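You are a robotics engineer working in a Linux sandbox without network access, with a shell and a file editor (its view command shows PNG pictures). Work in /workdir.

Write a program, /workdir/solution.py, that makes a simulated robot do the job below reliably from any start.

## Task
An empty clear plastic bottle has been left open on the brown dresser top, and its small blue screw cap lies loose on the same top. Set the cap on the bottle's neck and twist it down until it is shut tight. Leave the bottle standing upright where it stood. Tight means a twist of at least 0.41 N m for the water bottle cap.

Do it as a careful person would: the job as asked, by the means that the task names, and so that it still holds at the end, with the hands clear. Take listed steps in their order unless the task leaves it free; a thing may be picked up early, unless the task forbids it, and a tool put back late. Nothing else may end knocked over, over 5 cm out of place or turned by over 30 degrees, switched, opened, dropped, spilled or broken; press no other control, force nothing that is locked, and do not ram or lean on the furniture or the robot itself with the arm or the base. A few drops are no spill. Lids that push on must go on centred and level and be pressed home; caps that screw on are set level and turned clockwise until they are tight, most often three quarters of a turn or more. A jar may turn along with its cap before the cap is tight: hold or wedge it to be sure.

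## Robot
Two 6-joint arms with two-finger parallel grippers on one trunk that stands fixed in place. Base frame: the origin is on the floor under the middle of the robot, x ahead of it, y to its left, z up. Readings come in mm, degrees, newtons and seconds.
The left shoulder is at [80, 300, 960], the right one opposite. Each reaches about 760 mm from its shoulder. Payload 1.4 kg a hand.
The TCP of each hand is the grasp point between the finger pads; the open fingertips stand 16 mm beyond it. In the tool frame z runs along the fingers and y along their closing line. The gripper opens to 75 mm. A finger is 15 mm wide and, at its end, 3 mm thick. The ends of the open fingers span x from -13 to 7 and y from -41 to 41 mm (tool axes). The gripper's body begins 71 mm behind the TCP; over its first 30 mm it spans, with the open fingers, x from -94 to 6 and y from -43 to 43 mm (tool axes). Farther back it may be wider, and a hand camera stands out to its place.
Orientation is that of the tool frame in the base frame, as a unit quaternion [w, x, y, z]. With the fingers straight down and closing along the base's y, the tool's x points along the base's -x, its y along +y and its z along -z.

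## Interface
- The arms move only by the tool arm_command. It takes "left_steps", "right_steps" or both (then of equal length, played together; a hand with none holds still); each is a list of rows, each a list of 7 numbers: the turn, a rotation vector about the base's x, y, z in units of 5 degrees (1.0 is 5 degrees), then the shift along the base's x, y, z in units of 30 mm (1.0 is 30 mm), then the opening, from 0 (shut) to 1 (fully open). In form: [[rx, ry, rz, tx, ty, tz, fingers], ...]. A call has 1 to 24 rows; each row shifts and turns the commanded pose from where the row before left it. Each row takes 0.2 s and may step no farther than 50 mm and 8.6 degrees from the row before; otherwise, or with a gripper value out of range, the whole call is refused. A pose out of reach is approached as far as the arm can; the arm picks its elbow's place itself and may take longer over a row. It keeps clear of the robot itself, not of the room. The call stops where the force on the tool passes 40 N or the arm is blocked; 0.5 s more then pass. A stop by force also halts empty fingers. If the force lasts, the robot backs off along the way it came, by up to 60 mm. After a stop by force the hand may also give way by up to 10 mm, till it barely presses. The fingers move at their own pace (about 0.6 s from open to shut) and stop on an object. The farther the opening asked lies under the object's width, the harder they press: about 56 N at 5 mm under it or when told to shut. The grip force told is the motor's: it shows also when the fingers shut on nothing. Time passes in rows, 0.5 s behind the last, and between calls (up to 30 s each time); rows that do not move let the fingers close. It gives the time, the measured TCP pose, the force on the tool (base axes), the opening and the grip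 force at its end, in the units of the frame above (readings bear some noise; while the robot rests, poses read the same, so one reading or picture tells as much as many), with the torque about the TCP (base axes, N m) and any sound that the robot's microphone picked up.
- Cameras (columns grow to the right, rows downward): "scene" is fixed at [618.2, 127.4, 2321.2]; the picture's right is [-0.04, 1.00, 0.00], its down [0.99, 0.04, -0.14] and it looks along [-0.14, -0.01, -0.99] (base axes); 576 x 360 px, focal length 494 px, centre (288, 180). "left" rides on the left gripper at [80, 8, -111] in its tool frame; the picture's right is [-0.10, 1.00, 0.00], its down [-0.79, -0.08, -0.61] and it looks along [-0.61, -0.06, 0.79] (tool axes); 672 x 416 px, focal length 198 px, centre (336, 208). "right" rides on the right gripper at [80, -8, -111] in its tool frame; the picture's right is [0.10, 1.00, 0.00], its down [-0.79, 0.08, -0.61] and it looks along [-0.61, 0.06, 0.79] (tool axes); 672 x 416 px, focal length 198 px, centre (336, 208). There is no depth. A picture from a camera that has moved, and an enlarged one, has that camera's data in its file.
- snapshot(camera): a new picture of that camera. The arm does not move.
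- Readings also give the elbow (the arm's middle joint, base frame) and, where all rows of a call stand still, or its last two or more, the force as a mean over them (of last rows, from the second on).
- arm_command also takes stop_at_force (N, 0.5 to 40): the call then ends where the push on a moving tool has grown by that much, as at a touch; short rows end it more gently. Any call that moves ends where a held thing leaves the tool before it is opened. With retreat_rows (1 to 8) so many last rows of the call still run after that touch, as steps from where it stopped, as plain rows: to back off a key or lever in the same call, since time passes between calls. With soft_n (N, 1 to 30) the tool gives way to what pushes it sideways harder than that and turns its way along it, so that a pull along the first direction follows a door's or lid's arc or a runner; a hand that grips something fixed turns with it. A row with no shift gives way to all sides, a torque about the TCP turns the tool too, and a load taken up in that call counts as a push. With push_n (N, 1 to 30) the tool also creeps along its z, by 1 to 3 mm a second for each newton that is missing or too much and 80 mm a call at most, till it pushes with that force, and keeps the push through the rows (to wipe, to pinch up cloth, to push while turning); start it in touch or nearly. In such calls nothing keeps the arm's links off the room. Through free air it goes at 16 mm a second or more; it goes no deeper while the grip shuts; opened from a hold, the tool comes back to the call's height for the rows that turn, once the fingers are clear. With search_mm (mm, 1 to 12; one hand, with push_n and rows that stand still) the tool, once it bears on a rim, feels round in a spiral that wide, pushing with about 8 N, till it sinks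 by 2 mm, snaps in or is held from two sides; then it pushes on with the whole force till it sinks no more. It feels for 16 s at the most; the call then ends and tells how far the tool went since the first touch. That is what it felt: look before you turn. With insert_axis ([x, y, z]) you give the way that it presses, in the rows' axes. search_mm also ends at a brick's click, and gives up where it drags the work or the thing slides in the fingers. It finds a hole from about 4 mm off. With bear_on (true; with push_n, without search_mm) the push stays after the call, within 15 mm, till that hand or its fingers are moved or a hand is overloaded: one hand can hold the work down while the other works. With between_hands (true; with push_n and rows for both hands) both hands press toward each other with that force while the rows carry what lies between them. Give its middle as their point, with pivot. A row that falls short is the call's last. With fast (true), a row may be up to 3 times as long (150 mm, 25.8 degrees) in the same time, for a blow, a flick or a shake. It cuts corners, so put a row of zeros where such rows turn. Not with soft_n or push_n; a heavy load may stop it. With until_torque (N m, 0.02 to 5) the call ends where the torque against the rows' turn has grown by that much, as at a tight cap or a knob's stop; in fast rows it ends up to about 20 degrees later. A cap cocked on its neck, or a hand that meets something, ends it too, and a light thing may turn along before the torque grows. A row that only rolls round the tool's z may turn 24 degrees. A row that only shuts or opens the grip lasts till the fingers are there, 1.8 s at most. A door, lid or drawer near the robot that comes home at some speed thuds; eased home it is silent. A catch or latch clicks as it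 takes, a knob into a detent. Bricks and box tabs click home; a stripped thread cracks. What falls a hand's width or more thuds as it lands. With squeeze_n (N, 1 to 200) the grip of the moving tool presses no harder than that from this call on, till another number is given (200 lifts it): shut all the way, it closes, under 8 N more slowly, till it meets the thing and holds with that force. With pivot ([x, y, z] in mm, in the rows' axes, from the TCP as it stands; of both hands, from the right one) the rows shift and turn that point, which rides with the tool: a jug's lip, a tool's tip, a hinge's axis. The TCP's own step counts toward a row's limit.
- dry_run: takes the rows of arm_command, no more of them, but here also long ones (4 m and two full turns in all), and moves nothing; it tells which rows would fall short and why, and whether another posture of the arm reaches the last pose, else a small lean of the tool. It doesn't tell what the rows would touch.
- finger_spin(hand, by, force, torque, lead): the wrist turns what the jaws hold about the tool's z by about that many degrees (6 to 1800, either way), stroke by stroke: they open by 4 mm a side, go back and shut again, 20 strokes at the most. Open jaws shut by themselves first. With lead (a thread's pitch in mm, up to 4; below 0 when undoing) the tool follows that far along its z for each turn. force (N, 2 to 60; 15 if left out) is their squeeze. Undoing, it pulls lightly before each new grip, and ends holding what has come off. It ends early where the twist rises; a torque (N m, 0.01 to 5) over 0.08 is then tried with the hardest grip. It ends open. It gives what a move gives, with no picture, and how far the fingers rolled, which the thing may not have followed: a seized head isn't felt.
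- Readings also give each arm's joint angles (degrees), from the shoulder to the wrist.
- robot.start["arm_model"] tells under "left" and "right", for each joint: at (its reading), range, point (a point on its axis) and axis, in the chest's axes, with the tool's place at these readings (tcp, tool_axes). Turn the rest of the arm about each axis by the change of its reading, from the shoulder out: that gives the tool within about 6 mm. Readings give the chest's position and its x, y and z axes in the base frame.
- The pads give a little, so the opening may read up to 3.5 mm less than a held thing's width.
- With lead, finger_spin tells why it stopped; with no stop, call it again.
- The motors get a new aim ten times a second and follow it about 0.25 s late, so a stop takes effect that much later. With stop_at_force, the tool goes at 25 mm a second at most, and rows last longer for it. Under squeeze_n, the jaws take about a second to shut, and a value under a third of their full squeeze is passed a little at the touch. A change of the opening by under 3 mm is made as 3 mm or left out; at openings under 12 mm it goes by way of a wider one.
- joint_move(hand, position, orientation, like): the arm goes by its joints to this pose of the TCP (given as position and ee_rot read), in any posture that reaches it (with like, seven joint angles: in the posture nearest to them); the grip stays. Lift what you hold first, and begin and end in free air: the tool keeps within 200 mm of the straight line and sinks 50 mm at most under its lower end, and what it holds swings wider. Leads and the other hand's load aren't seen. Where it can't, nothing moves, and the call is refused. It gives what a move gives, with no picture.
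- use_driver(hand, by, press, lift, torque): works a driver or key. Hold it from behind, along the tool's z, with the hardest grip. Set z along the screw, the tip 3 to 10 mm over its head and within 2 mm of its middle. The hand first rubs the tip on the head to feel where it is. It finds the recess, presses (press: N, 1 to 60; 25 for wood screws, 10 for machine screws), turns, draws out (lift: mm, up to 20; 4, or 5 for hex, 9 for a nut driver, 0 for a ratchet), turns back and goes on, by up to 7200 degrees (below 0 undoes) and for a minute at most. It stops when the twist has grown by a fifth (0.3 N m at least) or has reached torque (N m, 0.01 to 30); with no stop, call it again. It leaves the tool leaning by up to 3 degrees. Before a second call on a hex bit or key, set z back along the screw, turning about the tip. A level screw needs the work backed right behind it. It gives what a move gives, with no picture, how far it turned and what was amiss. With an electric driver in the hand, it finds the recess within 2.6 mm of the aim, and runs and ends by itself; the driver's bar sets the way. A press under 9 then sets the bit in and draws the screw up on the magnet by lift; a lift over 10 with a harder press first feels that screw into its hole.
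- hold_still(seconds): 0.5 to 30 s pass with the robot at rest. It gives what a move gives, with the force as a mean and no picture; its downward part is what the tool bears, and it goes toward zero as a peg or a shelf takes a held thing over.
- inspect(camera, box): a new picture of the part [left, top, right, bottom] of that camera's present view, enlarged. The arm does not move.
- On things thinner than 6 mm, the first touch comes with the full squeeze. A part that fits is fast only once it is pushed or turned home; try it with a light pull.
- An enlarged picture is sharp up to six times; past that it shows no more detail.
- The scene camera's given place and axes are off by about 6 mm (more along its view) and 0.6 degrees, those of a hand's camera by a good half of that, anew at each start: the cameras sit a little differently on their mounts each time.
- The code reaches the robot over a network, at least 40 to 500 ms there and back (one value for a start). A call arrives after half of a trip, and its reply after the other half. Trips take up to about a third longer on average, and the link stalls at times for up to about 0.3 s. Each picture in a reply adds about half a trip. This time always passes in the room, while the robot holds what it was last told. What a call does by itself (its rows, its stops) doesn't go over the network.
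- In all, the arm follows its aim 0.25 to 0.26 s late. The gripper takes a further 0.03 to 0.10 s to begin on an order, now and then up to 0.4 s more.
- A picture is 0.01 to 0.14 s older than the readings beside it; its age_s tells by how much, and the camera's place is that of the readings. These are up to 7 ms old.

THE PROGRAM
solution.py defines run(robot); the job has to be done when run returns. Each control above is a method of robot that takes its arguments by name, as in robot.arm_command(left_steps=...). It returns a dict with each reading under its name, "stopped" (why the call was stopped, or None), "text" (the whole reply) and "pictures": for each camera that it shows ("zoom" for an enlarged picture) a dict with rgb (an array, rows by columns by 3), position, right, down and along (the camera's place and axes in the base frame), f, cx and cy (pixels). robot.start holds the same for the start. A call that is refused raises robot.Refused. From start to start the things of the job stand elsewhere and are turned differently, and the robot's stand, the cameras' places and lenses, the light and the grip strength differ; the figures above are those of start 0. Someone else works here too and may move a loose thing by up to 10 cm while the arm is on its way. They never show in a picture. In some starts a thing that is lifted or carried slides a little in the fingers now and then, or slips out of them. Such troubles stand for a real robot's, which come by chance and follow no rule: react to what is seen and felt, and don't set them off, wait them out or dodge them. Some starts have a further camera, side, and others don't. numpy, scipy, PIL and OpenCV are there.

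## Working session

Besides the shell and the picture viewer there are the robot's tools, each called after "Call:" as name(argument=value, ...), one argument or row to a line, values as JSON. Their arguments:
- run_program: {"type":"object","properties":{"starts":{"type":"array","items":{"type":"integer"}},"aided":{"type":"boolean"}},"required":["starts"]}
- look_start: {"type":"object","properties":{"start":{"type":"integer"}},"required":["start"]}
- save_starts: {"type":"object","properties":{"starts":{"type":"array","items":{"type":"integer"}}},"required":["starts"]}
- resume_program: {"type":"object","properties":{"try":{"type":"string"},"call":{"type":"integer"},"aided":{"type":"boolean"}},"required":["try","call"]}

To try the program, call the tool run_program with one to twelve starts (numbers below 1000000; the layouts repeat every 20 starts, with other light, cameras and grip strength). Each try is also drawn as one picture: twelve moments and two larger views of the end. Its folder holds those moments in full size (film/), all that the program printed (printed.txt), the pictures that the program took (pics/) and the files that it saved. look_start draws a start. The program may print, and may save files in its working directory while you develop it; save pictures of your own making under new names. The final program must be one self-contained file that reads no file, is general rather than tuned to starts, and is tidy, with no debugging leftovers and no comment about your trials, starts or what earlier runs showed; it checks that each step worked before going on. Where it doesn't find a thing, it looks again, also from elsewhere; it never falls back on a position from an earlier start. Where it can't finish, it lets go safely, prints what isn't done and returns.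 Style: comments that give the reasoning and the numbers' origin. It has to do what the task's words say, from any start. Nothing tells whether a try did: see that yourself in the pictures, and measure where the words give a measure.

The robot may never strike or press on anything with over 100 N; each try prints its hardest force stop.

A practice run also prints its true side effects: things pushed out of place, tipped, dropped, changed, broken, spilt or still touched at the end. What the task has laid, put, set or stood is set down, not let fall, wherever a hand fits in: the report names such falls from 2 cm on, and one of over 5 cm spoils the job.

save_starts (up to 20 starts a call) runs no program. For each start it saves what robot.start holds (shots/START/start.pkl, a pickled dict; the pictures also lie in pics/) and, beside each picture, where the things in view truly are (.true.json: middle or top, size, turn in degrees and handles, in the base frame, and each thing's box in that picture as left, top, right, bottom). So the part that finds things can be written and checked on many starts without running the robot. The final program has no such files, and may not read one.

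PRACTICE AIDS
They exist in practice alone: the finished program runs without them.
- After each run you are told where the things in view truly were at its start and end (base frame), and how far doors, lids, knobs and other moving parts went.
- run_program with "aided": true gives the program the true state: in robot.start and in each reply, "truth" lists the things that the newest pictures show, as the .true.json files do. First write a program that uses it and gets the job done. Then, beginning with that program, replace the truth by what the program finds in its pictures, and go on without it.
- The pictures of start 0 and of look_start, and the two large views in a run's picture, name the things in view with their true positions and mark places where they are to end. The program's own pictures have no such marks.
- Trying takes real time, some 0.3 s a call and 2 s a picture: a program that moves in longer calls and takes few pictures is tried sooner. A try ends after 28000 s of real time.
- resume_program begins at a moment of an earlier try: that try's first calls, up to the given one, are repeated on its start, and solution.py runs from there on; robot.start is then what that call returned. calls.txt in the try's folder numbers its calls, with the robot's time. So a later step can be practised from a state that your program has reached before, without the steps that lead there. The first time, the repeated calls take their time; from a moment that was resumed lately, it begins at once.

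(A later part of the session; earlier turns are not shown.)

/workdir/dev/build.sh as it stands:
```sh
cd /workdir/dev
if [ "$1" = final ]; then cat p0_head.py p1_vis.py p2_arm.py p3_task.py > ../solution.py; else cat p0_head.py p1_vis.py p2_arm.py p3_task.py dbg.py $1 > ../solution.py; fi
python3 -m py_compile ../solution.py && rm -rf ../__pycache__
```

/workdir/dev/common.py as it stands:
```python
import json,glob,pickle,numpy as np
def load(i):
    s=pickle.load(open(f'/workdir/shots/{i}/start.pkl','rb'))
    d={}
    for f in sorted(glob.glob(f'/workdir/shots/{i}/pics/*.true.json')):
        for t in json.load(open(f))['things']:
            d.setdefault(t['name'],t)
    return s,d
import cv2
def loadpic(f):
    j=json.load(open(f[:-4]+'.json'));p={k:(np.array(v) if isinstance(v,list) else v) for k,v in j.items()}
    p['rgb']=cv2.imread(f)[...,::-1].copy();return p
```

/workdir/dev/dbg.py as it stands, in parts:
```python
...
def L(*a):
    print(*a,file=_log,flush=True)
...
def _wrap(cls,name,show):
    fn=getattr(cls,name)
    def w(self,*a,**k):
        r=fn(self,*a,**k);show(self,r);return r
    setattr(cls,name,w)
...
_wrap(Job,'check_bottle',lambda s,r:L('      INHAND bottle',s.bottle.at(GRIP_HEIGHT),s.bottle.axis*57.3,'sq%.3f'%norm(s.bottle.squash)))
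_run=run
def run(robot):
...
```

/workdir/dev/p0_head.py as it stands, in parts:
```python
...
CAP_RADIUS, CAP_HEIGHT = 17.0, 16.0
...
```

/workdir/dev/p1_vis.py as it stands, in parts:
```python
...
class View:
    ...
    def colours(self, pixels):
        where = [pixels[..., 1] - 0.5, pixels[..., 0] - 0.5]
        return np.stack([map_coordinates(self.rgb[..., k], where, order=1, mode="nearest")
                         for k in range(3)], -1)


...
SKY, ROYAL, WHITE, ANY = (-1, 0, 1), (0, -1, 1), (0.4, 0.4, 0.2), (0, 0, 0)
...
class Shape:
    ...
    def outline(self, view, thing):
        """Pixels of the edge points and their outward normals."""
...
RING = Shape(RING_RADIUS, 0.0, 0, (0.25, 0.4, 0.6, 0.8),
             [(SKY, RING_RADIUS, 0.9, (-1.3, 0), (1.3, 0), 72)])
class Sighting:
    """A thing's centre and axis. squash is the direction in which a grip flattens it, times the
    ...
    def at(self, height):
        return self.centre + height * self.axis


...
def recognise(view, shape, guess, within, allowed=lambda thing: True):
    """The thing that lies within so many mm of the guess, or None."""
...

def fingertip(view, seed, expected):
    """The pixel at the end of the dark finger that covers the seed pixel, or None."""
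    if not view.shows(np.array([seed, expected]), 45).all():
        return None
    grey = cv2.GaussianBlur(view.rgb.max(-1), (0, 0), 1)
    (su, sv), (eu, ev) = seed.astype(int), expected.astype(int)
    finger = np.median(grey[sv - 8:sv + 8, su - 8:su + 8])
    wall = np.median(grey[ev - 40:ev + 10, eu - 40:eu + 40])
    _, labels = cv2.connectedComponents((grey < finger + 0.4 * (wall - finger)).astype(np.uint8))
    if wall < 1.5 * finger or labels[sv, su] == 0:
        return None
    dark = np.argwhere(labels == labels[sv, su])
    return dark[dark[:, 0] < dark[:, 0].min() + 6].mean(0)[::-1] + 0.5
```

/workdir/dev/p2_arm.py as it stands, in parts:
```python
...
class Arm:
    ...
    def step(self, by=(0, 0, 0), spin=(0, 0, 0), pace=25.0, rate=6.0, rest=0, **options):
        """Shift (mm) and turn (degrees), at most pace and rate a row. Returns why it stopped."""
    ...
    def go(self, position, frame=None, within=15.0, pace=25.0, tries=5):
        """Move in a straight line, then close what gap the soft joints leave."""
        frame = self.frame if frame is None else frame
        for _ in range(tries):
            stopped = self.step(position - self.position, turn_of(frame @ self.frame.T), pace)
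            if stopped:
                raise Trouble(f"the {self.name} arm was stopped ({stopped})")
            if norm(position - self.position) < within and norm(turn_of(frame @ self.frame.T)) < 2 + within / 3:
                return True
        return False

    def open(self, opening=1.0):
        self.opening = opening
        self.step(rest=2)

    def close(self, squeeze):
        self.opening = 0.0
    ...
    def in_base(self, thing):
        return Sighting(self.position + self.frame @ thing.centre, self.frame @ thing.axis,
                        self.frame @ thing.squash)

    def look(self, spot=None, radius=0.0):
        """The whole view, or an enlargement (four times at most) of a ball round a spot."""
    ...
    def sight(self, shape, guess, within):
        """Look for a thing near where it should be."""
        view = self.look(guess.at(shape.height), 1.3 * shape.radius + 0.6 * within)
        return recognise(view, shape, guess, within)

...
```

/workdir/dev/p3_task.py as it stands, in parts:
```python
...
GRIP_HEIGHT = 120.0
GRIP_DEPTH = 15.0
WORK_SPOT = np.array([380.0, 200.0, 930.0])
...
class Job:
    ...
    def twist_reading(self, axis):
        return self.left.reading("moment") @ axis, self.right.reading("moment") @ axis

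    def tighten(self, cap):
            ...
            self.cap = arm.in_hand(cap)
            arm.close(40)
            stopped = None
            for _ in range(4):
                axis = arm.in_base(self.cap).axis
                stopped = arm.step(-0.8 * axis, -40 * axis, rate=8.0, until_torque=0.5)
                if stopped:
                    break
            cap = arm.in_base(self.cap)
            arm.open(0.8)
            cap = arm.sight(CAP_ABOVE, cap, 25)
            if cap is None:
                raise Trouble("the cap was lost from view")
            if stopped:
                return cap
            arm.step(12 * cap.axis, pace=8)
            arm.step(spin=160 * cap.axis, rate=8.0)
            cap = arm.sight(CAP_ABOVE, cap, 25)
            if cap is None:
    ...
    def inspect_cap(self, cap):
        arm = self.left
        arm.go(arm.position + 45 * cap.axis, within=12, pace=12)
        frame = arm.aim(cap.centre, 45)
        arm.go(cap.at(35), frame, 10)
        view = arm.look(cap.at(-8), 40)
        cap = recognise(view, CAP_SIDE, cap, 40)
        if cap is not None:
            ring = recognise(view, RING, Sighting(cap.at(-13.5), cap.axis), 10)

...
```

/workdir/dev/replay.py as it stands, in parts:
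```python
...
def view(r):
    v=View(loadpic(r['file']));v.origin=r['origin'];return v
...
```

```bash
cd /workdir/dev; cat > lg.sh <<'E'
# lg.sh run pattern-from [n]
sed -n "/$2/,\$p" /workdir/runs/$1/log.txt | grep -v 'truth' | sed 's/  */ /g; s/\[ /[/g; s/\. /  /g; s/\.\]/]/g; s/  */ /g' | head -${3:-400}
E
sh lg.sh 019_start17 take_cap 200 | cut -c1-210
```

```text
#33 t39 take_cap/find_cap/search l cmd [90 -90.4 -31.3] [0.3 8.7 -15.7] got [88.2 -87.8 -30 ] [0.3 8.9 -14.5] p [418 242 1120] w75.0 F [2 -0 2] Mz 0.08 -0.05 
#35 CAP_WHOLE [620.8 221.9 922.7] d [-0.9 0.5 0.4] ax [0.9 -1.5] q0.98
#37 t43 take_cap l cmd [160.9 -15.9 -113.8] [2.7 8.5 1.5] got [162.4 -20.4 -112.6] [2.4 8.1 1.1] p [581 221 1008] w60.0 F [-12 2 -6] Mz 0.0 -0.02 
#38 CAP_SIDE [619.6 222.8 928.7] d [-1.1 0.9 6 ] ax [-0.8 -1 ] q1.00
#40 t45 take_cap l cmd [20.5 3.5 -43.5] [-0.2 -1.3 0.4] got [20 4.4 -36.9] [-0.1 -1.2 0.6] p [601 226 971] w60.0 F [-0 -0 2] Mz 0.01 -0.06 
#41 t46 take_cap l cmd [0.5 -0.9 -6.6] [-0.1 -0.1 -0.2] got [0.8 -0.2 -6.7] [0 0 0] p [602 225 964] w60.0 F [0 0 2] Mz 0.02 -0.04 
#42 CAP_SIDE [620.1 221.6 928.8] d [0.5 -1.1 0.2] ax [-0.8 -1 ] q1.00
#44 t48 take_cap l cmd [14.4 -3.3 -25.3] [-0.1 -0 -0.3] got [11.9 -1.8 -26.1] [0.1 -0 -0.2] p [614 224 938] w60.0 F [-3 -0 -0] Mz 0.05 -0.06 
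#45 t48 take_cap l cmd [2.5 -1.5 0.8] [-0.2 -0 -0.1] got [3.3 -2.6 -0.1] [-0.1 -0.1 -0.1] p [617 221 938] w60.0 F [-1 1 1] Mz -0.04 -0.05 
#46 CAP_SIDE [621.1 219.1 928.3] d [1 -2.6 -0.5] ax [-0.3 -1.2] q0.95
#48 t49 take_cap l cmd [0.3 -1.5 0.4] [0.1 0.5 -0.2] got [1.9 0.4 0 ] [0.1 0.4 -0.1] p [619 221 938] w60.0 F [-7 2 -2] Mz 0.04 -0.01 
#49 CAP_SIDE [620.9 219 928.5] d [-0.2 -0.1 0.2] ax [-0.3 -0.9] q0.96
#50 t52 take_cap l cmd [0 0 0] [0 0 0] got [-0.1 -0.5 0 ] [-0.1 0 -0.1] p [619 221 938] w32.6 F [-2 0 1] Mz -0.01 -0.02 
#51 CAP_SIDE [621.9 220.5 928.1] d [1.1 2 -0.4] ax [0.4 -0.8] q0.80
 INHAND cap [2.8 0 10 ] [-32.7 0.4 -47 ]
#52 t54 take_cap l cmd [-15 0 45] [0 0 0] got [-14.7 1.1 28.7] [0.3 1.7 -0.1] p [604 222 967] w32.6 F [-1 0 -2] Mz -0.08 -0.04 
#53 t55 take_cap l cmd [-0.3 -1.1 16.3] [-0.3 -1.7 0.1] got [-0.7 -0.9 16.3] [-0.3 -1.6 -0.1] p [603 221 983] w32.6 F [-2 1 -0] Mz -0.07 -0.04 
#54 CAP_SIDE [606.3 220.2 973.7] d [-0.2 -0.5 0.6] ax [-0.3 -0.9] q0.83
 INHAND cap [2.6 -0.5 9.4] [-32.2 0.1 -47.4]
#55 BOTTLE [384 202.1 711.2] d [-0.4 0.1 -0 ] ax [-0.7 -1.2] q0.84
 INHAND bottle [2.8 -0.1 -20.1] [-57 0.5 -6.2] sq0.074
#56 t58 set_cap l cmd [-225.8 -23.2 15.4] [0.3 -0.3 -9.4] got [-221 -24.8 27 ] [-0.2 -1.8 -9.2] p [382 196 1010] w32.6 F [4 0 3] Mz -0.07 0.0 
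#57 t59 set_cap l cmd [-4.8 1.6 -11.6] [0.6 1.4 -0.1] got [-7.3 1.7 -11.5] [0.7 1.7 -0.2] p [375 198 998] w32.6 F [5 -0 4] Mz -0.08 -0.04 
#58 CAP_SIDE [378.4 196.7 987.1] d [0.6 0.1 -2.1] ax [0.4 -1.4] q0.95
#58 RING [374.3 196.6 920.5] d [-7 -1.4 4.4] ax [1.4 -6 ] q1.00
 GAUGE h 40.3 off [2.7 6.4] tilt [-0.9 4.6]
#59 t61 set_cap/nudge l cmd [3.7 -8.6 -20.8] [9.2 12 0.2] got [1.7 -7.3 -22.4] [9.1 11.8 -0.1] p [377 191 976] w32.5 F [-3 2 -3] Mz -0.09 -0.02 
#60 CAP_SIDE [377.7 191.3 965.5] d [-0 0 1.4] ax [13.7 -10.9] q0.78
#60 RING [375.2 196.7 920.9] d [0.8 0.2 0.4] ax [0.3 -6.6] q1.00
 GAUGE h 19.2 off [0.4 0.4] tilt [13.3 -4.3]
#61 t63 set_cap/nudge l cmd [1.5 -0.4 -10.3] [0.1 -2.4 -0.5] got [1.9 -0.9 -12.4] [0.4 -1.4 -0.1] p [378 190 964] w32.5 F [1 0 1] Mz 0.0 -0.07 
#62 CAP_SIDE [380.5 190.3 952.2] d [0.7 -0.2 -0.9] ax [12.9 -11.2] q0.78
#62 RING [375.5 196.4 920.9] d [0.3 -0.4 0 ] ax [0.5 -6.3] q1.00
 GAUGE h 6.0 off [3.1 -1.9] tilt [12.5 -4.9]
#63 t65 set_cap/nudge l cmd [-0.8 0.6 3 ] [-0.5 -1.5 -0.2] got [-1.3 0.3 2.7] [-0.3 -1.7 -0.1] p [377 190 966] w32.5 F [2 -1 0] Mz 0.03 -0.01 
#64 CAP_SIDE [379.1 190.6 955.4] d [-0.4 0.2 0.4] ax [11 -11.2] q0.82
#64 RING [375.3 196.7 920.8] d [-0.2 0.3 -0.2] ax [0.5 -6.1] q1.00
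 GAUGE h 9.3 off [2 -1.6] tilt [10.5 -5.1]
#65 t66 set_cap/nudge l cmd [0.8 1.1 -5.2] [-0.6 0.5 0.2] got [0.7 0.6 -4.7] [-0.5 -0 0.1] p [378 191 962] w32.5 F [3 -2 1] Mz 0.05 -0.01 
#66 CAP_SIDE [380.4 190.9 950.3] d [0.5 -0.2 -0.4] ax [11.3 -10.9] q0.75
#66 RING [376 197.8 920.4] d [0.7 1.2 -0.4] ax [0.3 -5.9] q1.00
 GAUGE h 4.6 off [2.7 -3.1] tilt [11 -5]
#67 t67 set_cap/nudge l cmd [0.1 2.2 -0.5] [-0.5 0 0.1] got [0.3 1.1 -0.1] [-0.2 0.1 0.2] p [378 192 962] w32.5 F [1 -1 -0] Mz 0.04 0.0 
#68 CAP_SIDE [380.7 192 950 ] d [0 0 -0.2] ax [11.6 -10.5] q0.76
#68 RING [375.7 197.7 920.4] d [-0.3 -0.2 0 ] ax [0.3 -6 ] q1.00
 GAUGE h 4.2 off [3.3 -1.9] tilt [11.3 -4.5]
#69 t69 set_cap/nudge l cmd [-1.9 1.5 -7.1] [0 0 0] got [-2.1 2.3 -7.8] [0.2 0.3 -0.1] p [376 194 954] w32.5 F [3 -2 1] Mz 0.04 -0.04 
#70 CAP_SIDE [378.4 194.3 942.5] d [-0.1 -0 0.3] ax [11.5 -10.6] q0.76
#70 RING [375.5 197.6 920.3] d [-0.2 -0 -0.1] ax [0.7 -5.5] q1.00
 GAUGE h -3.4 off [1.2 -0.5] tilt [10.8 -5.2]
#71 t71 set_cap/nudge l cmd [-1.8 1.4 -5.1] [-2.7 -5.4 -0.5] got [-1.6 1.6 -4.1] [-2.8 -5.5 -0.6] p [374 196 950] w32.5 F [5 -3 2] Mz -0.02 0.0 
#72 CAP_SIDE [377.4 195.6 939.2] d [-0.5 0.3 0.5] ax [5.9 -7.8] q0.74
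#72 RING [375.9 197.6 920 ] d [0.4 -0 -0.4] ax [0.6 -5 ] q1.00
 GAUGE h -6.6 off [0.6 0.1] tilt [5.2 -2.9]
#73 t72 set_cap/nudge l cmd [-1.7 1.5 -5.2] [-2.9 -5.2 -0.4] got [-1.5 0.9 -4.5] [-3 -5.5 -0.3] p [373 196 945] w32.5 F [4 -2 1] Mz 0.03 -0.04 
#74 CAP_SIDE [376.5 196.1 935 ] d [-0.4 0.1 -0.1] ax [-0 -4.5] q0.82
#74 RING [376.4 197 918.8] d [0.5 -0.5 -1.2] ax [0.2 -4.3] q1.00
 GAUGE h -9.8 off [0.1 0.3] tilt [-0.2 -0.2]
#75 t74 set_cap l cmd [0 0 0] [0 0 0] got [-1.1 0.9 -1.2] [-0.2 0 0 ] p [372 197 944] w59.5 F [3 -2 0] Mz 0.03 -0.05 
#76 t76 tighten l cmd [0 -3 39.9] [0 0 0] got [0.9 -1.9 36.1] [0.1 -0 -0.2] p [373 196 980] w59.5 F [0 2 -3] Mz -0.04 -0.03 
#77 t79 tighten l cmd [2.6 -1.9 -1.4] [-15.1 30.7 80 ] got [1.8 -2.1 4.5] [-15.1 29.9 79.4] p [375 193 984] w59.5 F [-1 0 -0] Mz -0.08 -0.02 
#78 CAP_ABOVE [372.6 196.1 934.1] d [-2.8 -0.8 0.4] ax [-2.9 -4 ] q0.95
#79 t81 tighten/centre_on_cap l cmd [-3.1 1.2 -28.4] [-0.7 -2.2 0.1] got [-1.1 0.8 -31.4] [-0.5 -1.2 0.2] p [374 194 953] w59.5 F [5 -2 1] Mz -0.03 -0.06 
#80 CAP_ABOVE [373 195.7 934.4] d [0.4 -0.4 0.2] ax [-2.8 -4.5] q0.93
#81 t82 tighten/centre_on_cap l cmd [-1 0.7 -8.8] [0.3 -0.9 -0.1] got [-1.7 0.3 -7.4] [-0 -0.7 -0 ] p [372 194 946] w59.5 F [5 -1 1] Mz -0.03 0.0 
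#82 CAP_ABOVE [373.2 195.3 934.1] d [0.2 -0.4 -0.2] ax [-2.9 -4.3] q0.96
#83 t83 tighten/centre_on_cap l cmd [0.9 0.1 -1.6] [0.1 -0.3 -0.1] got [0.9 0.2 -2.3] [-0.1 -0.3 0.1] p [373 195 943] w59.5 F [4 -0 1] Mz -0.02 -0.04 
#84 CAP_ABOVE [373.2 195.5 934.2] d [0.1 0.2 0.1] ax [-3 -4.3] q0.97
#85 t86 tighten l cmd [0 0 0] [0 0 0] got [-0.1 0.2 -0.1] [-0 -0 0.1] p [373 195 943] w32.5 F [3 -1 1] Mz 0.05 -0.04 
#86 t87 tighten l cmd [0 0.1 -0.8] [2.1 3 -39.8] got [-0.8 0.5 0.8] [1.4 2 -38.9] p [372 195 944] w32.5 F [0 1 0] Mz 0.09 -0.11 
#87 t89 tighten l cmd [0.1 0 -0.8] [2.5 2.4 -39.8] got [0.2 -0.4 1 ] [2.2 1.8 -40 ] p [372 195 945] w32.5 F [-6 3 0] Mz 0.11 -0.02 
#88 t90 tighten l cmd [0.1 0 -0.8] [2.8 2 -39.9] got [0.7 -1.7 -2.6] [2.7 2.4 -40 ] p [373 193 942] w32.5 F [3 -0 1] Mz 0.1 0.0 
#89 t92 tighten l cmd [0.1 0 -0.8] [2.5 2.1 -39.9] got [-0.5 -0.4 -1.9] [1.9 1.5 -39.9] p [372 193 941] w32.5 F [-0 2 0] Mz 0.1 -0.04 
#90 t93 tighten l cmd [0 0 0] [0 0 0] got [0.6 1.4 0.4] [0.3 -0.2 0 ] p [373 194 941] w60.5 F [1 -1 1] Mz 0.02 -0.05 
#91 CAP_ABOVE [372.9 193.9 932.1] d [0.1 0.8 0.7] ax [-3.5 -0.6] q0.95
#92 t95 tighten l cmd [-0.7 -0.1 12 ] [0 0 0] got [-2.2 1 6.6] [0.4 0.6 0 ] p [371 195 948] w60.5 F [0 0 -1] Mz 0.04 -0.04 
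#93 t99 tighten l cmd [0 0 0] [-9.8 -1.8 159.7] got [0.7 -1.1 4 ] [-7.2 -2.4 158.5] p [371 194 952] w60.5 F [6 -2 1] Mz -0.03 -0.03 
#94 CAP_ABOVE [370.1 192.2 930.2] d [-2.8 -1.7 -1.8] ax [-3.9 -5 ] q0.92
#95 t100 tighten/centre_on_cap l cmd [-2.7 -3.9 0.5] [5.9 -3 -0.3] got [-2.8 -2.7 1.7] [5.1 -3 -0.1] p [368 192 953] w60.5 F [4 0 1] Mz -0.05 -0.04 
#96 CAP_ABOVE [369.9 191.7 930.1] d [-0.2 -0.5 -0.1] ax [-5.1 -6 ] q0.95
#97 t101 tighten/centre_on_cap l cmd [0.5 -0.9 -13.3] [1.9 -1.2 -0.3] got [0.4 0 -13.5] [2 -1.1 -0.3] p [369 192 940] w60.5 F [5 -0 2] Mz -0.02 -0.06 
#98 CAP_ABOVE [370.2 191.9 929.9] d [0.3 0.2 -0.2] ax [-4.7 -7 ] q0.99
#99 t104 tighten l cmd [0 0 0] [0 0 0] got [0.3 -0.3 -0.1] [0.1 -0.1 0.3] p [369 191 940] w32.5 F [3 -0 1] Mz -0.04 -0.01 
#100 t106 tighten l cmd [0.1 0.1 -0.8] [3.3 5 -39.6] got [0.9 0.4 0.9] [3 4 -38.8] p [370 192 941] w32.5 F [-1 1 1] Mz 0.08 0.0 
#101 t107 tighten l cmd [0.1 0.1 -0.8] [3.8 4.6 -39.5] got [0.9 -2.1 0.4] [3.4 4 -39.7] p [371 190 941] w32.5 F [-7 3 -0] Mz 0.05 0.02 
#102 t109 tighten l cmd [0.1 0.1 -0.8] [4.2 4.2 -39.6] got [3.2 -5.4 -3.8] [2.4 1.9 -28.2] p [374 184 937] w32.5 F [-0 -0 -0] Mz -0.04 0.02 stopped in row 5 (left hand): the torque grew by the amount asked; the
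 TEXT t: 108.9 | left_position: [374.2, 184.1, 937.2] | left_ee_rot: [0.03, 0.395, 0.916, 0.062] | left_contact_force: [-0.3, -0.2, -0.5] | left_moment: [-0.13, 0.03, -0.04] | left_gripper_width: 32.5 | left_fi
#103 t110 tighten l cmd [0 0 0] [0 0 0] got [7.3 7.5 1.2] [1.5 -1.7 0.4] p [382 192 938] w60.2 F [2 2 -0] Mz 0.06 -0.03 
#104 CAP_ABOVE [373 184.1 925.1] d [-1.5 -0.7 -2.1] ax [-3.8 -3.8] q0.86
#105 t112 inspect_cap l cmd [-3 -2.9 44.8] [0 0 0] got [-10.9 -6.9 39.2] [-0.5 2.3 -0.5] p [371 185 978] w60.5 F [-1 3 -4] Mz -0.03 -0.03 
#106 t114 inspect_cap l cmd [0.1 -2.9 -17.6] [-31.9 -34 21.8] got [0.2 -5.9 -12.6] [-32 -34.4 21.6] p [371 179 965] w60.5 F [3 -2 1] Mz -0.01 -0.01 
#107 CAP_SIDE [375.3 185.9 925.9] d [2.2 1.8 0.8] ax [-5 -6.2] q0.86
#107 RING NONE guess [376.4 187.3 912.5]
#108 t116 return_bottle l cmd [-10 40 90] [0 0 0] got [-9.6 41.4 85 ] [-0.3 0.2 0.5] p [361 220 1050] w60.5 F [0 -2 -3] Mz 0.09 -0.05 
#109 t118 return_bottle l cmd [-31.2 109.8 100 ] [-0.4 -4.7 26.3] got [-30.7 107.6 103.4] [-0.2 -5.6 25.4] p [330 328 1153] w60.5 F [-1 -2 -4] Mz -0.04 0.0 
#110 BOTTLE [390.6 208.9 706 ] d [7.7 10.8 0.1] ax [-2.6 -5.9] q0.80
 INHAND bottle [3.4 0.1 -19.4] [-56 0.7 -12.3] sq0.075
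#111 t120 return_bottle/carry_bottle r cmd [1.3 -117.7 -0.4] [-5.8 2.9 -5.3] got [1.2 -118.4 -15.9] [-6.8 5.3 -7 ] p [395 97 816] w51.0 F [2 3 -5] Mz -0.06 0.0 
#112 t124 return_bottle/carry_bottle r cmd [9 -43.2 289.8] [0.7 -0.8 -3.9] got [10.3 -41.4 291.7] [0.7 -0.8 -3.4] p [405 56 1108] w50.7 F [-1 -0 -3] Mz 0.01 0.01 
#113 BOTTLE [386.6 36.1 989.2] d [-4.9 -5.5 0.4] ax [1.4 1.6] q0.85
 INHAND bottle [3.7 -0.1 -22.4] [-56.4 0.7 -10.2] sq0.076
#114 t128 return_bottle r cmd [292.2 -86.9 -23.6] [1.3 0.5 -23.3] got [290.7 -87.1 -13.4] [1.9 -0.8 -23.3] p [696 -31 1095] w49.6 F [-13 -5 -4] Mz 0.04 0.0 
#115 t128 return_bottle r cmd [1.5 0.2 -10.2] [-0.2 1.4 -0 ] got [2 0.5 -9.2] [-0.4 1.6 -0.2] p [698 -31 1085] w49.6 F [-9 -4 -4] Mz 0.05 -0.03 
#116 BOTTLE [664.4 -43 967.3] d [-7.4 -4 0.6] ax [2.8 -0.1] q0.97
 INHAND bottle [4.8 -0.9 -29.9] [-56.5 0.7 -9.8] sq0.074
#117 t131 return_bottle r cmd [4.8 3.6 -36.3] [0.4 -0.6 0.2] got [5.3 2.1 -32.5] [0.6 -0.8 0 ] p [703 -29 1053] w49.6 F [4 2 3] Mz 0.03 -0.01 
#118 t132 return_bottle r cmd [-0.5 1.5 -3.8] [-0.2 0.2 0.2] got [-0.2 1 -4 ] [-0.1 -0 0.1] p [703 -28 1049] w49.6 F [-1 -1 1] Mz -0.09 0.0 
#119 BOTTLE [671.3 -39.6 930.4] d [0.1 -0.7 0.2] ax [2.1 -0.6] q0.97
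 INHAND bottle [4.5 -1.5 -30 ] [-56.5 0.7 -9.7] sq0.073
#120 t133 return_bottle r cmd [-0.8 1.2 -9.9] [-0.1 0.1 0.1] got [-0.4 0.7 -12.2] [-0.1 0.2 0.1] p [702 -27 1037] w49.6 F [-9 -3 -2] Mz 0.06 -0.02 
#121 t134 return_bottle r cmd [-0.1 0 -3 ] [0 0 0] got [-0.1 -0.4 -0.8] [-0 0.2 -0 ] p [702 -27 1036] w49.6 F [-1 -1 1] Mz 0.01 -0.01 
#122 t135 return_bottle r cmd [-0.1 0 -3 ] [0 0 0] got [0.5 0.1 -0.4] [0.2 -0.4 0.1] p [703 -27 1036] w49.6 F [1 1 2] Mz 0.01 0.01 
#123 t136 return_bottle r cmd [-0.1 0 -3 ] [0 0 0] got [1 0.9 0.8] [0.4 -0.9 -0 ] p [704 -26 1036] w49.6 F [5 1 2] Mz -0.01 -0.03 
#124 BOTTLE [673.8 -36.9 916.9] d [-0.4 0.7 -0.3] ax [1.2 -0.9] q0.97
 INHAND bottle [4.9 -0.8 -29.8] [-56.5 0.7 -9.6] sq0.073
#125 t137 return_bottle r cmd [0 0 0] [0 0 0] got [0 0 -2.2] [-0 0.2 -0 ] p [704 -26 1034] w74.6 F [2 1 2] Mz -0.02 -0.08 
#126 BOTTLE [674.1 -36.5 916.6] d [0.3 0.4 -0.3] ax [1.6 -0.6] q0.97
#127 t140 return_bottle r cmd [-49.3 -21.4 8.3] [0 0 0] got [-47.6 -20.4 -9.4] [-0.7 1.8 -0.1] p [656 -47 1025] w74.6 F [10 4 0] Mz 0.02 -0.02 
#128 t141 return_bottle r cmd [-1.7 -1 17.7] [0.7 -1.8 0.1] got [-1.3 -1 17.9] [0.8 -1.8 0 ] p [655 -48 1043] w74.6 F [8 4 1] Mz 0.04 -0.01 
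#129 t143 return_bottle r cmd [-86.8 -37.7 32.7] [0 0 0] got [-86 -37.1 40.5] [0.4 -0.9 -0 ] p [569 -85 1083] w74.6 F [7 2 1] Mz 0.01 -0.04 
#130 BOTTLE [671.1 -38.6 911.9] d [-3 -2.1 -4.8] ax [2 -0.6] q0.81
```

```bash
cd /workdir/dev; grep -E "INHAND bottle|^#(2[6-9]|3[0-2]) t" ../runs/019_start17/log.txt | cut -c1-220 | head -12; grep "^#102" ../runs/019_start17/log.txt | cut -c150-; python3 replay.py 019_start17:51 019_start17:70 019_start17:74 019_start17:84 019_start17:107 019_start17:130
```

```text
      INHAND bottle [  2.3  -0.6 -17. ] [-57.    0.4  -6. ] sq0.075
#26 t28 take_bottle r cmd [ 0.  0. 55.] [0. 0. 0.] got [ 0.6  0.6 37.2] [-0.8  1.7 -0. ] p [ 691.  -32. 1073.] w51.3 F [-4. -1. -4.] Mz 0.02 -0.02 
#27 t29 take_bottle r cmd [-0.6 -0.6 17.8] [ 0.8 -1.7  0. ] got [ 1.2 -0.6 10.1] [ 0.5 -1.  -0. ] p [ 692.  -32. 1084.] w53.7 F [ 2.  1. -1.] Mz -0.04 -0.04 
      INHAND bottle [  2.7  -0.7 -17.1] [-56.9   0.5  -6.7] sq0.070
#29 t32 present_bottle/carry_bottle r cmd [-290.5   85.    19.2] [ 0.1 -1.9 22.8] got [-288.3   85.8   32.6] [ 0.9 -2.7 22.6] p [ 404.   54. 1116.] w51.2 F [ 2.  2. -1.] Mz 0.0 -0.03 
#30 t36 present_bottle/carry_bottle r cmd [  -8.1   39.9 -288.4] [-0.9  0.6  3.7] got [ -13.4   36.4 -283.2] [-1.   0.5  3.5] p [390.  90. 833.] w51.2 F [-0. -2.  3.] Mz 0.07 -0.02 
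      INHAND bottle [  2.7  -0.2 -19.6] [-57.    0.7  -6.1] sq0.072
#32 t38 present_bottle/carry_bottle r cmd [  0.1 126.6  -5.3] [ 0.7 -0.1  8.1] got [  3.2 125.6  -0.7] [ 1.6 -1.   7.6] p [394. 216. 832.] w51.2 F [-2. -4.  3.] Mz -0.02 -0.04 
      INHAND bottle [  2.8  -0.1 -20.1] [-57.    0.5  -6.2] sq0.074
      INHAND bottle [  3.4   0.1 -19.4] [-56.    0.7 -12.3] sq0.075
      INHAND bottle [  3.7  -0.1 -22.4] [-56.4   0.7 -10.2] sq0.076
      INHAND bottle [  4.8  -0.9 -29.9] [-56.5   0.7  -9.8] sq0.074
04 0.02 stopped in row 5 (left hand): the torque grew by the amount asked; the commanded pose is now the measured one
019_start17:51 CAP_SIDE direct q0.82 [ 1.02  2.05 -0.37] True rec (array([ 1.08,  2.04, -0.42]), np.float64(0.8026315789473685))
019_start17:70 CAP_SIDE direct q0.78 [-0.05 -0.01  0.33] True rec (array([-0.06, -0.01,  0.34]), np.float64(0.7631578947368421))
019_start17:70 RING direct q1.00 [-0.21 -0.05 -0.08] True rec (array([-0.21, -0.05, -0.08]), np.float64(1.0))
019_start17:74 CAP_SIDE direct q0.83 [-0.4   0.07 -0.07] True rec (array([-0.41,  0.07, -0.06]), np.float64(0.8157894736842105))
019_start17:74 RING direct q1.00 [ 0.51 -0.54 -1.17] False rec (array([ 0.51, -0.55, -1.17]), np.float64(1.0))
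019_start17:84 CAP_ABOVE direct q0.97 [0.05 0.22 0.08] True rec (array([0.05, 0.22, 0.08]), np.float64(0.9736842105263158))
019_start17:107 CAP_SIDE direct q0.83 [2.24 1.79 0.79] True rec (array([2.24, 1.79, 0.79]), np.float64(0.8552631578947368))
019_start17:107 RING direct q0.58 [ 8.14 -1.75 -3.67] True rec None
019_start17:130 BOTTLE direct q0.40 [-8.1  -5.2   0.86] False rec (array([-3.01, -2.1 , -4.76]), np.float64(0.8095238095238095))
```

View /workdir/dev/m.png

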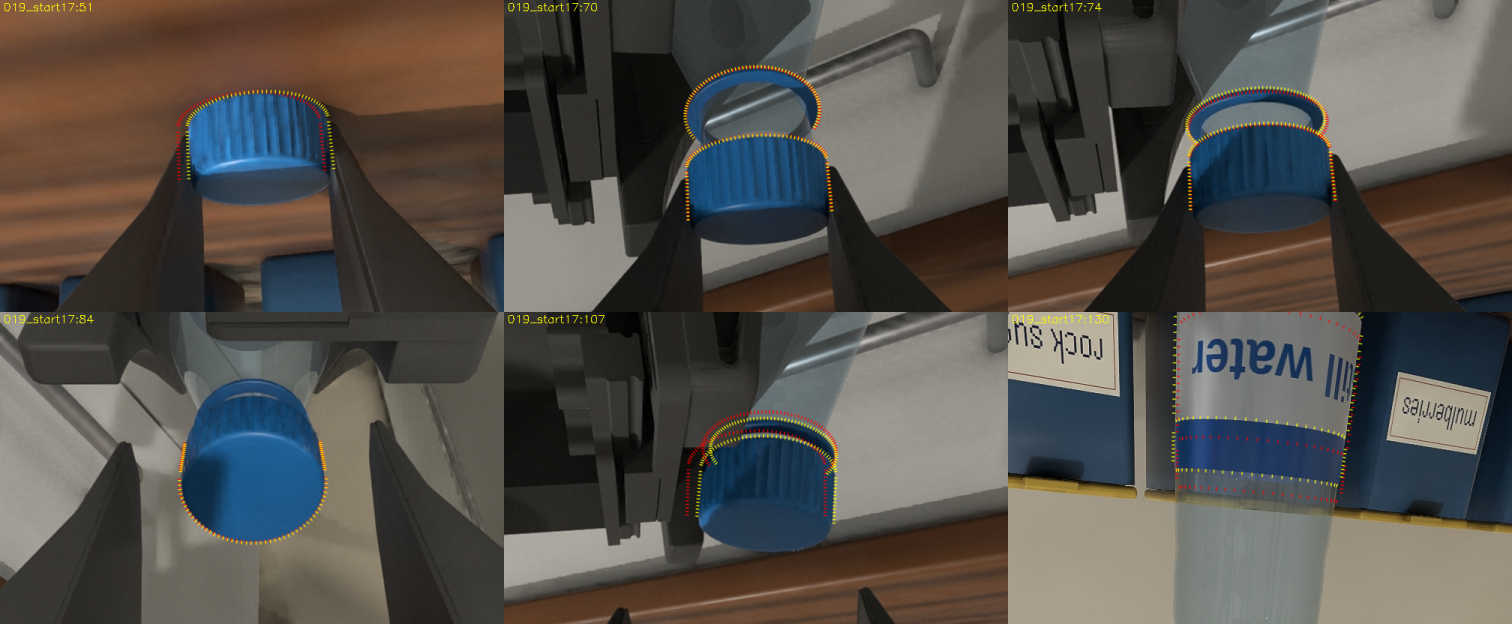

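```bash
cd /workdir/dev; python3 - <<'E'
s=open('p2_arm.py').read()
s=s.replace("view = self.look(guess.at(shape.height), 1.3 * shape.radius + 0.6 * within)","view = self.look(guess.at(shape.place[:, 1].mean()), 1.3 * shape.radius + 0.6 * within)")
open('p2_arm.py','w').write(s)
s=open('p1_vis.py').read()
s=s.replace("def fingertip(",'''def ring_gap(view, cap):
    """How far the ring's middle lies under the rim of a cap that sits on the neck, in mm."""
    gaps = np.arange(3.0, 14.0, 0.1)
    strengths = []
    for gap in gaps:
        pixels, normals = RING.outline(view, Sighting(cap.at(-CAP_HEIGHT / 2 - gap), cap.axis))
        fall = (view.colours(pixels - 2 * normals) - view.colours(pixels + 2 * normals)) @ SKY
        strengths.append(np.median(fall[16:-16]))
    return gaps[np.argmax(strengths)] if max(strengths) > 4 else None


def fingertip(''')
open('p1_vis.py','w').write(s)
s=open('p3_task.py').read()
s=s.replace("GRIP_DEPTH = 15.0","GRIP_DEPTH = 5.0")
s=s.replace("""            cap = arm.in_base(self.cap)
            arm.open(0.8)
""","""            if stopped:
                for _ in range(10):
                    axis = arm.in_base(self.cap).axis
                    arm.step(spin=-4 * axis, rate=2.0, rest=2)
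                    left, right = self.twist_reading(axis)
                    if left > 0.8 or left > 0.62 and -right > 0.5:
                        break
                arm.step(spin=8 * axis, rate=4.0)
            cap = arm.in_base(self.cap)
            arm.open(0.8)
""")
s=s.replace("""            ring = recognise(view, RING, Sighting(cap.at(-13.5), cap.axis), 10)""","""            return ring_gap(view, cap)""")
open('p3_task.py','w').write(s)
s=open('dbg.py').read()
s=s.replace("_run=run","_wrap(Job,'inspect_cap',lambda s,r:L('      GAP',r))\n_run=run")
open('dbg.py','w').write(s)
E
sh build.sh
```

```text
(no output)
```

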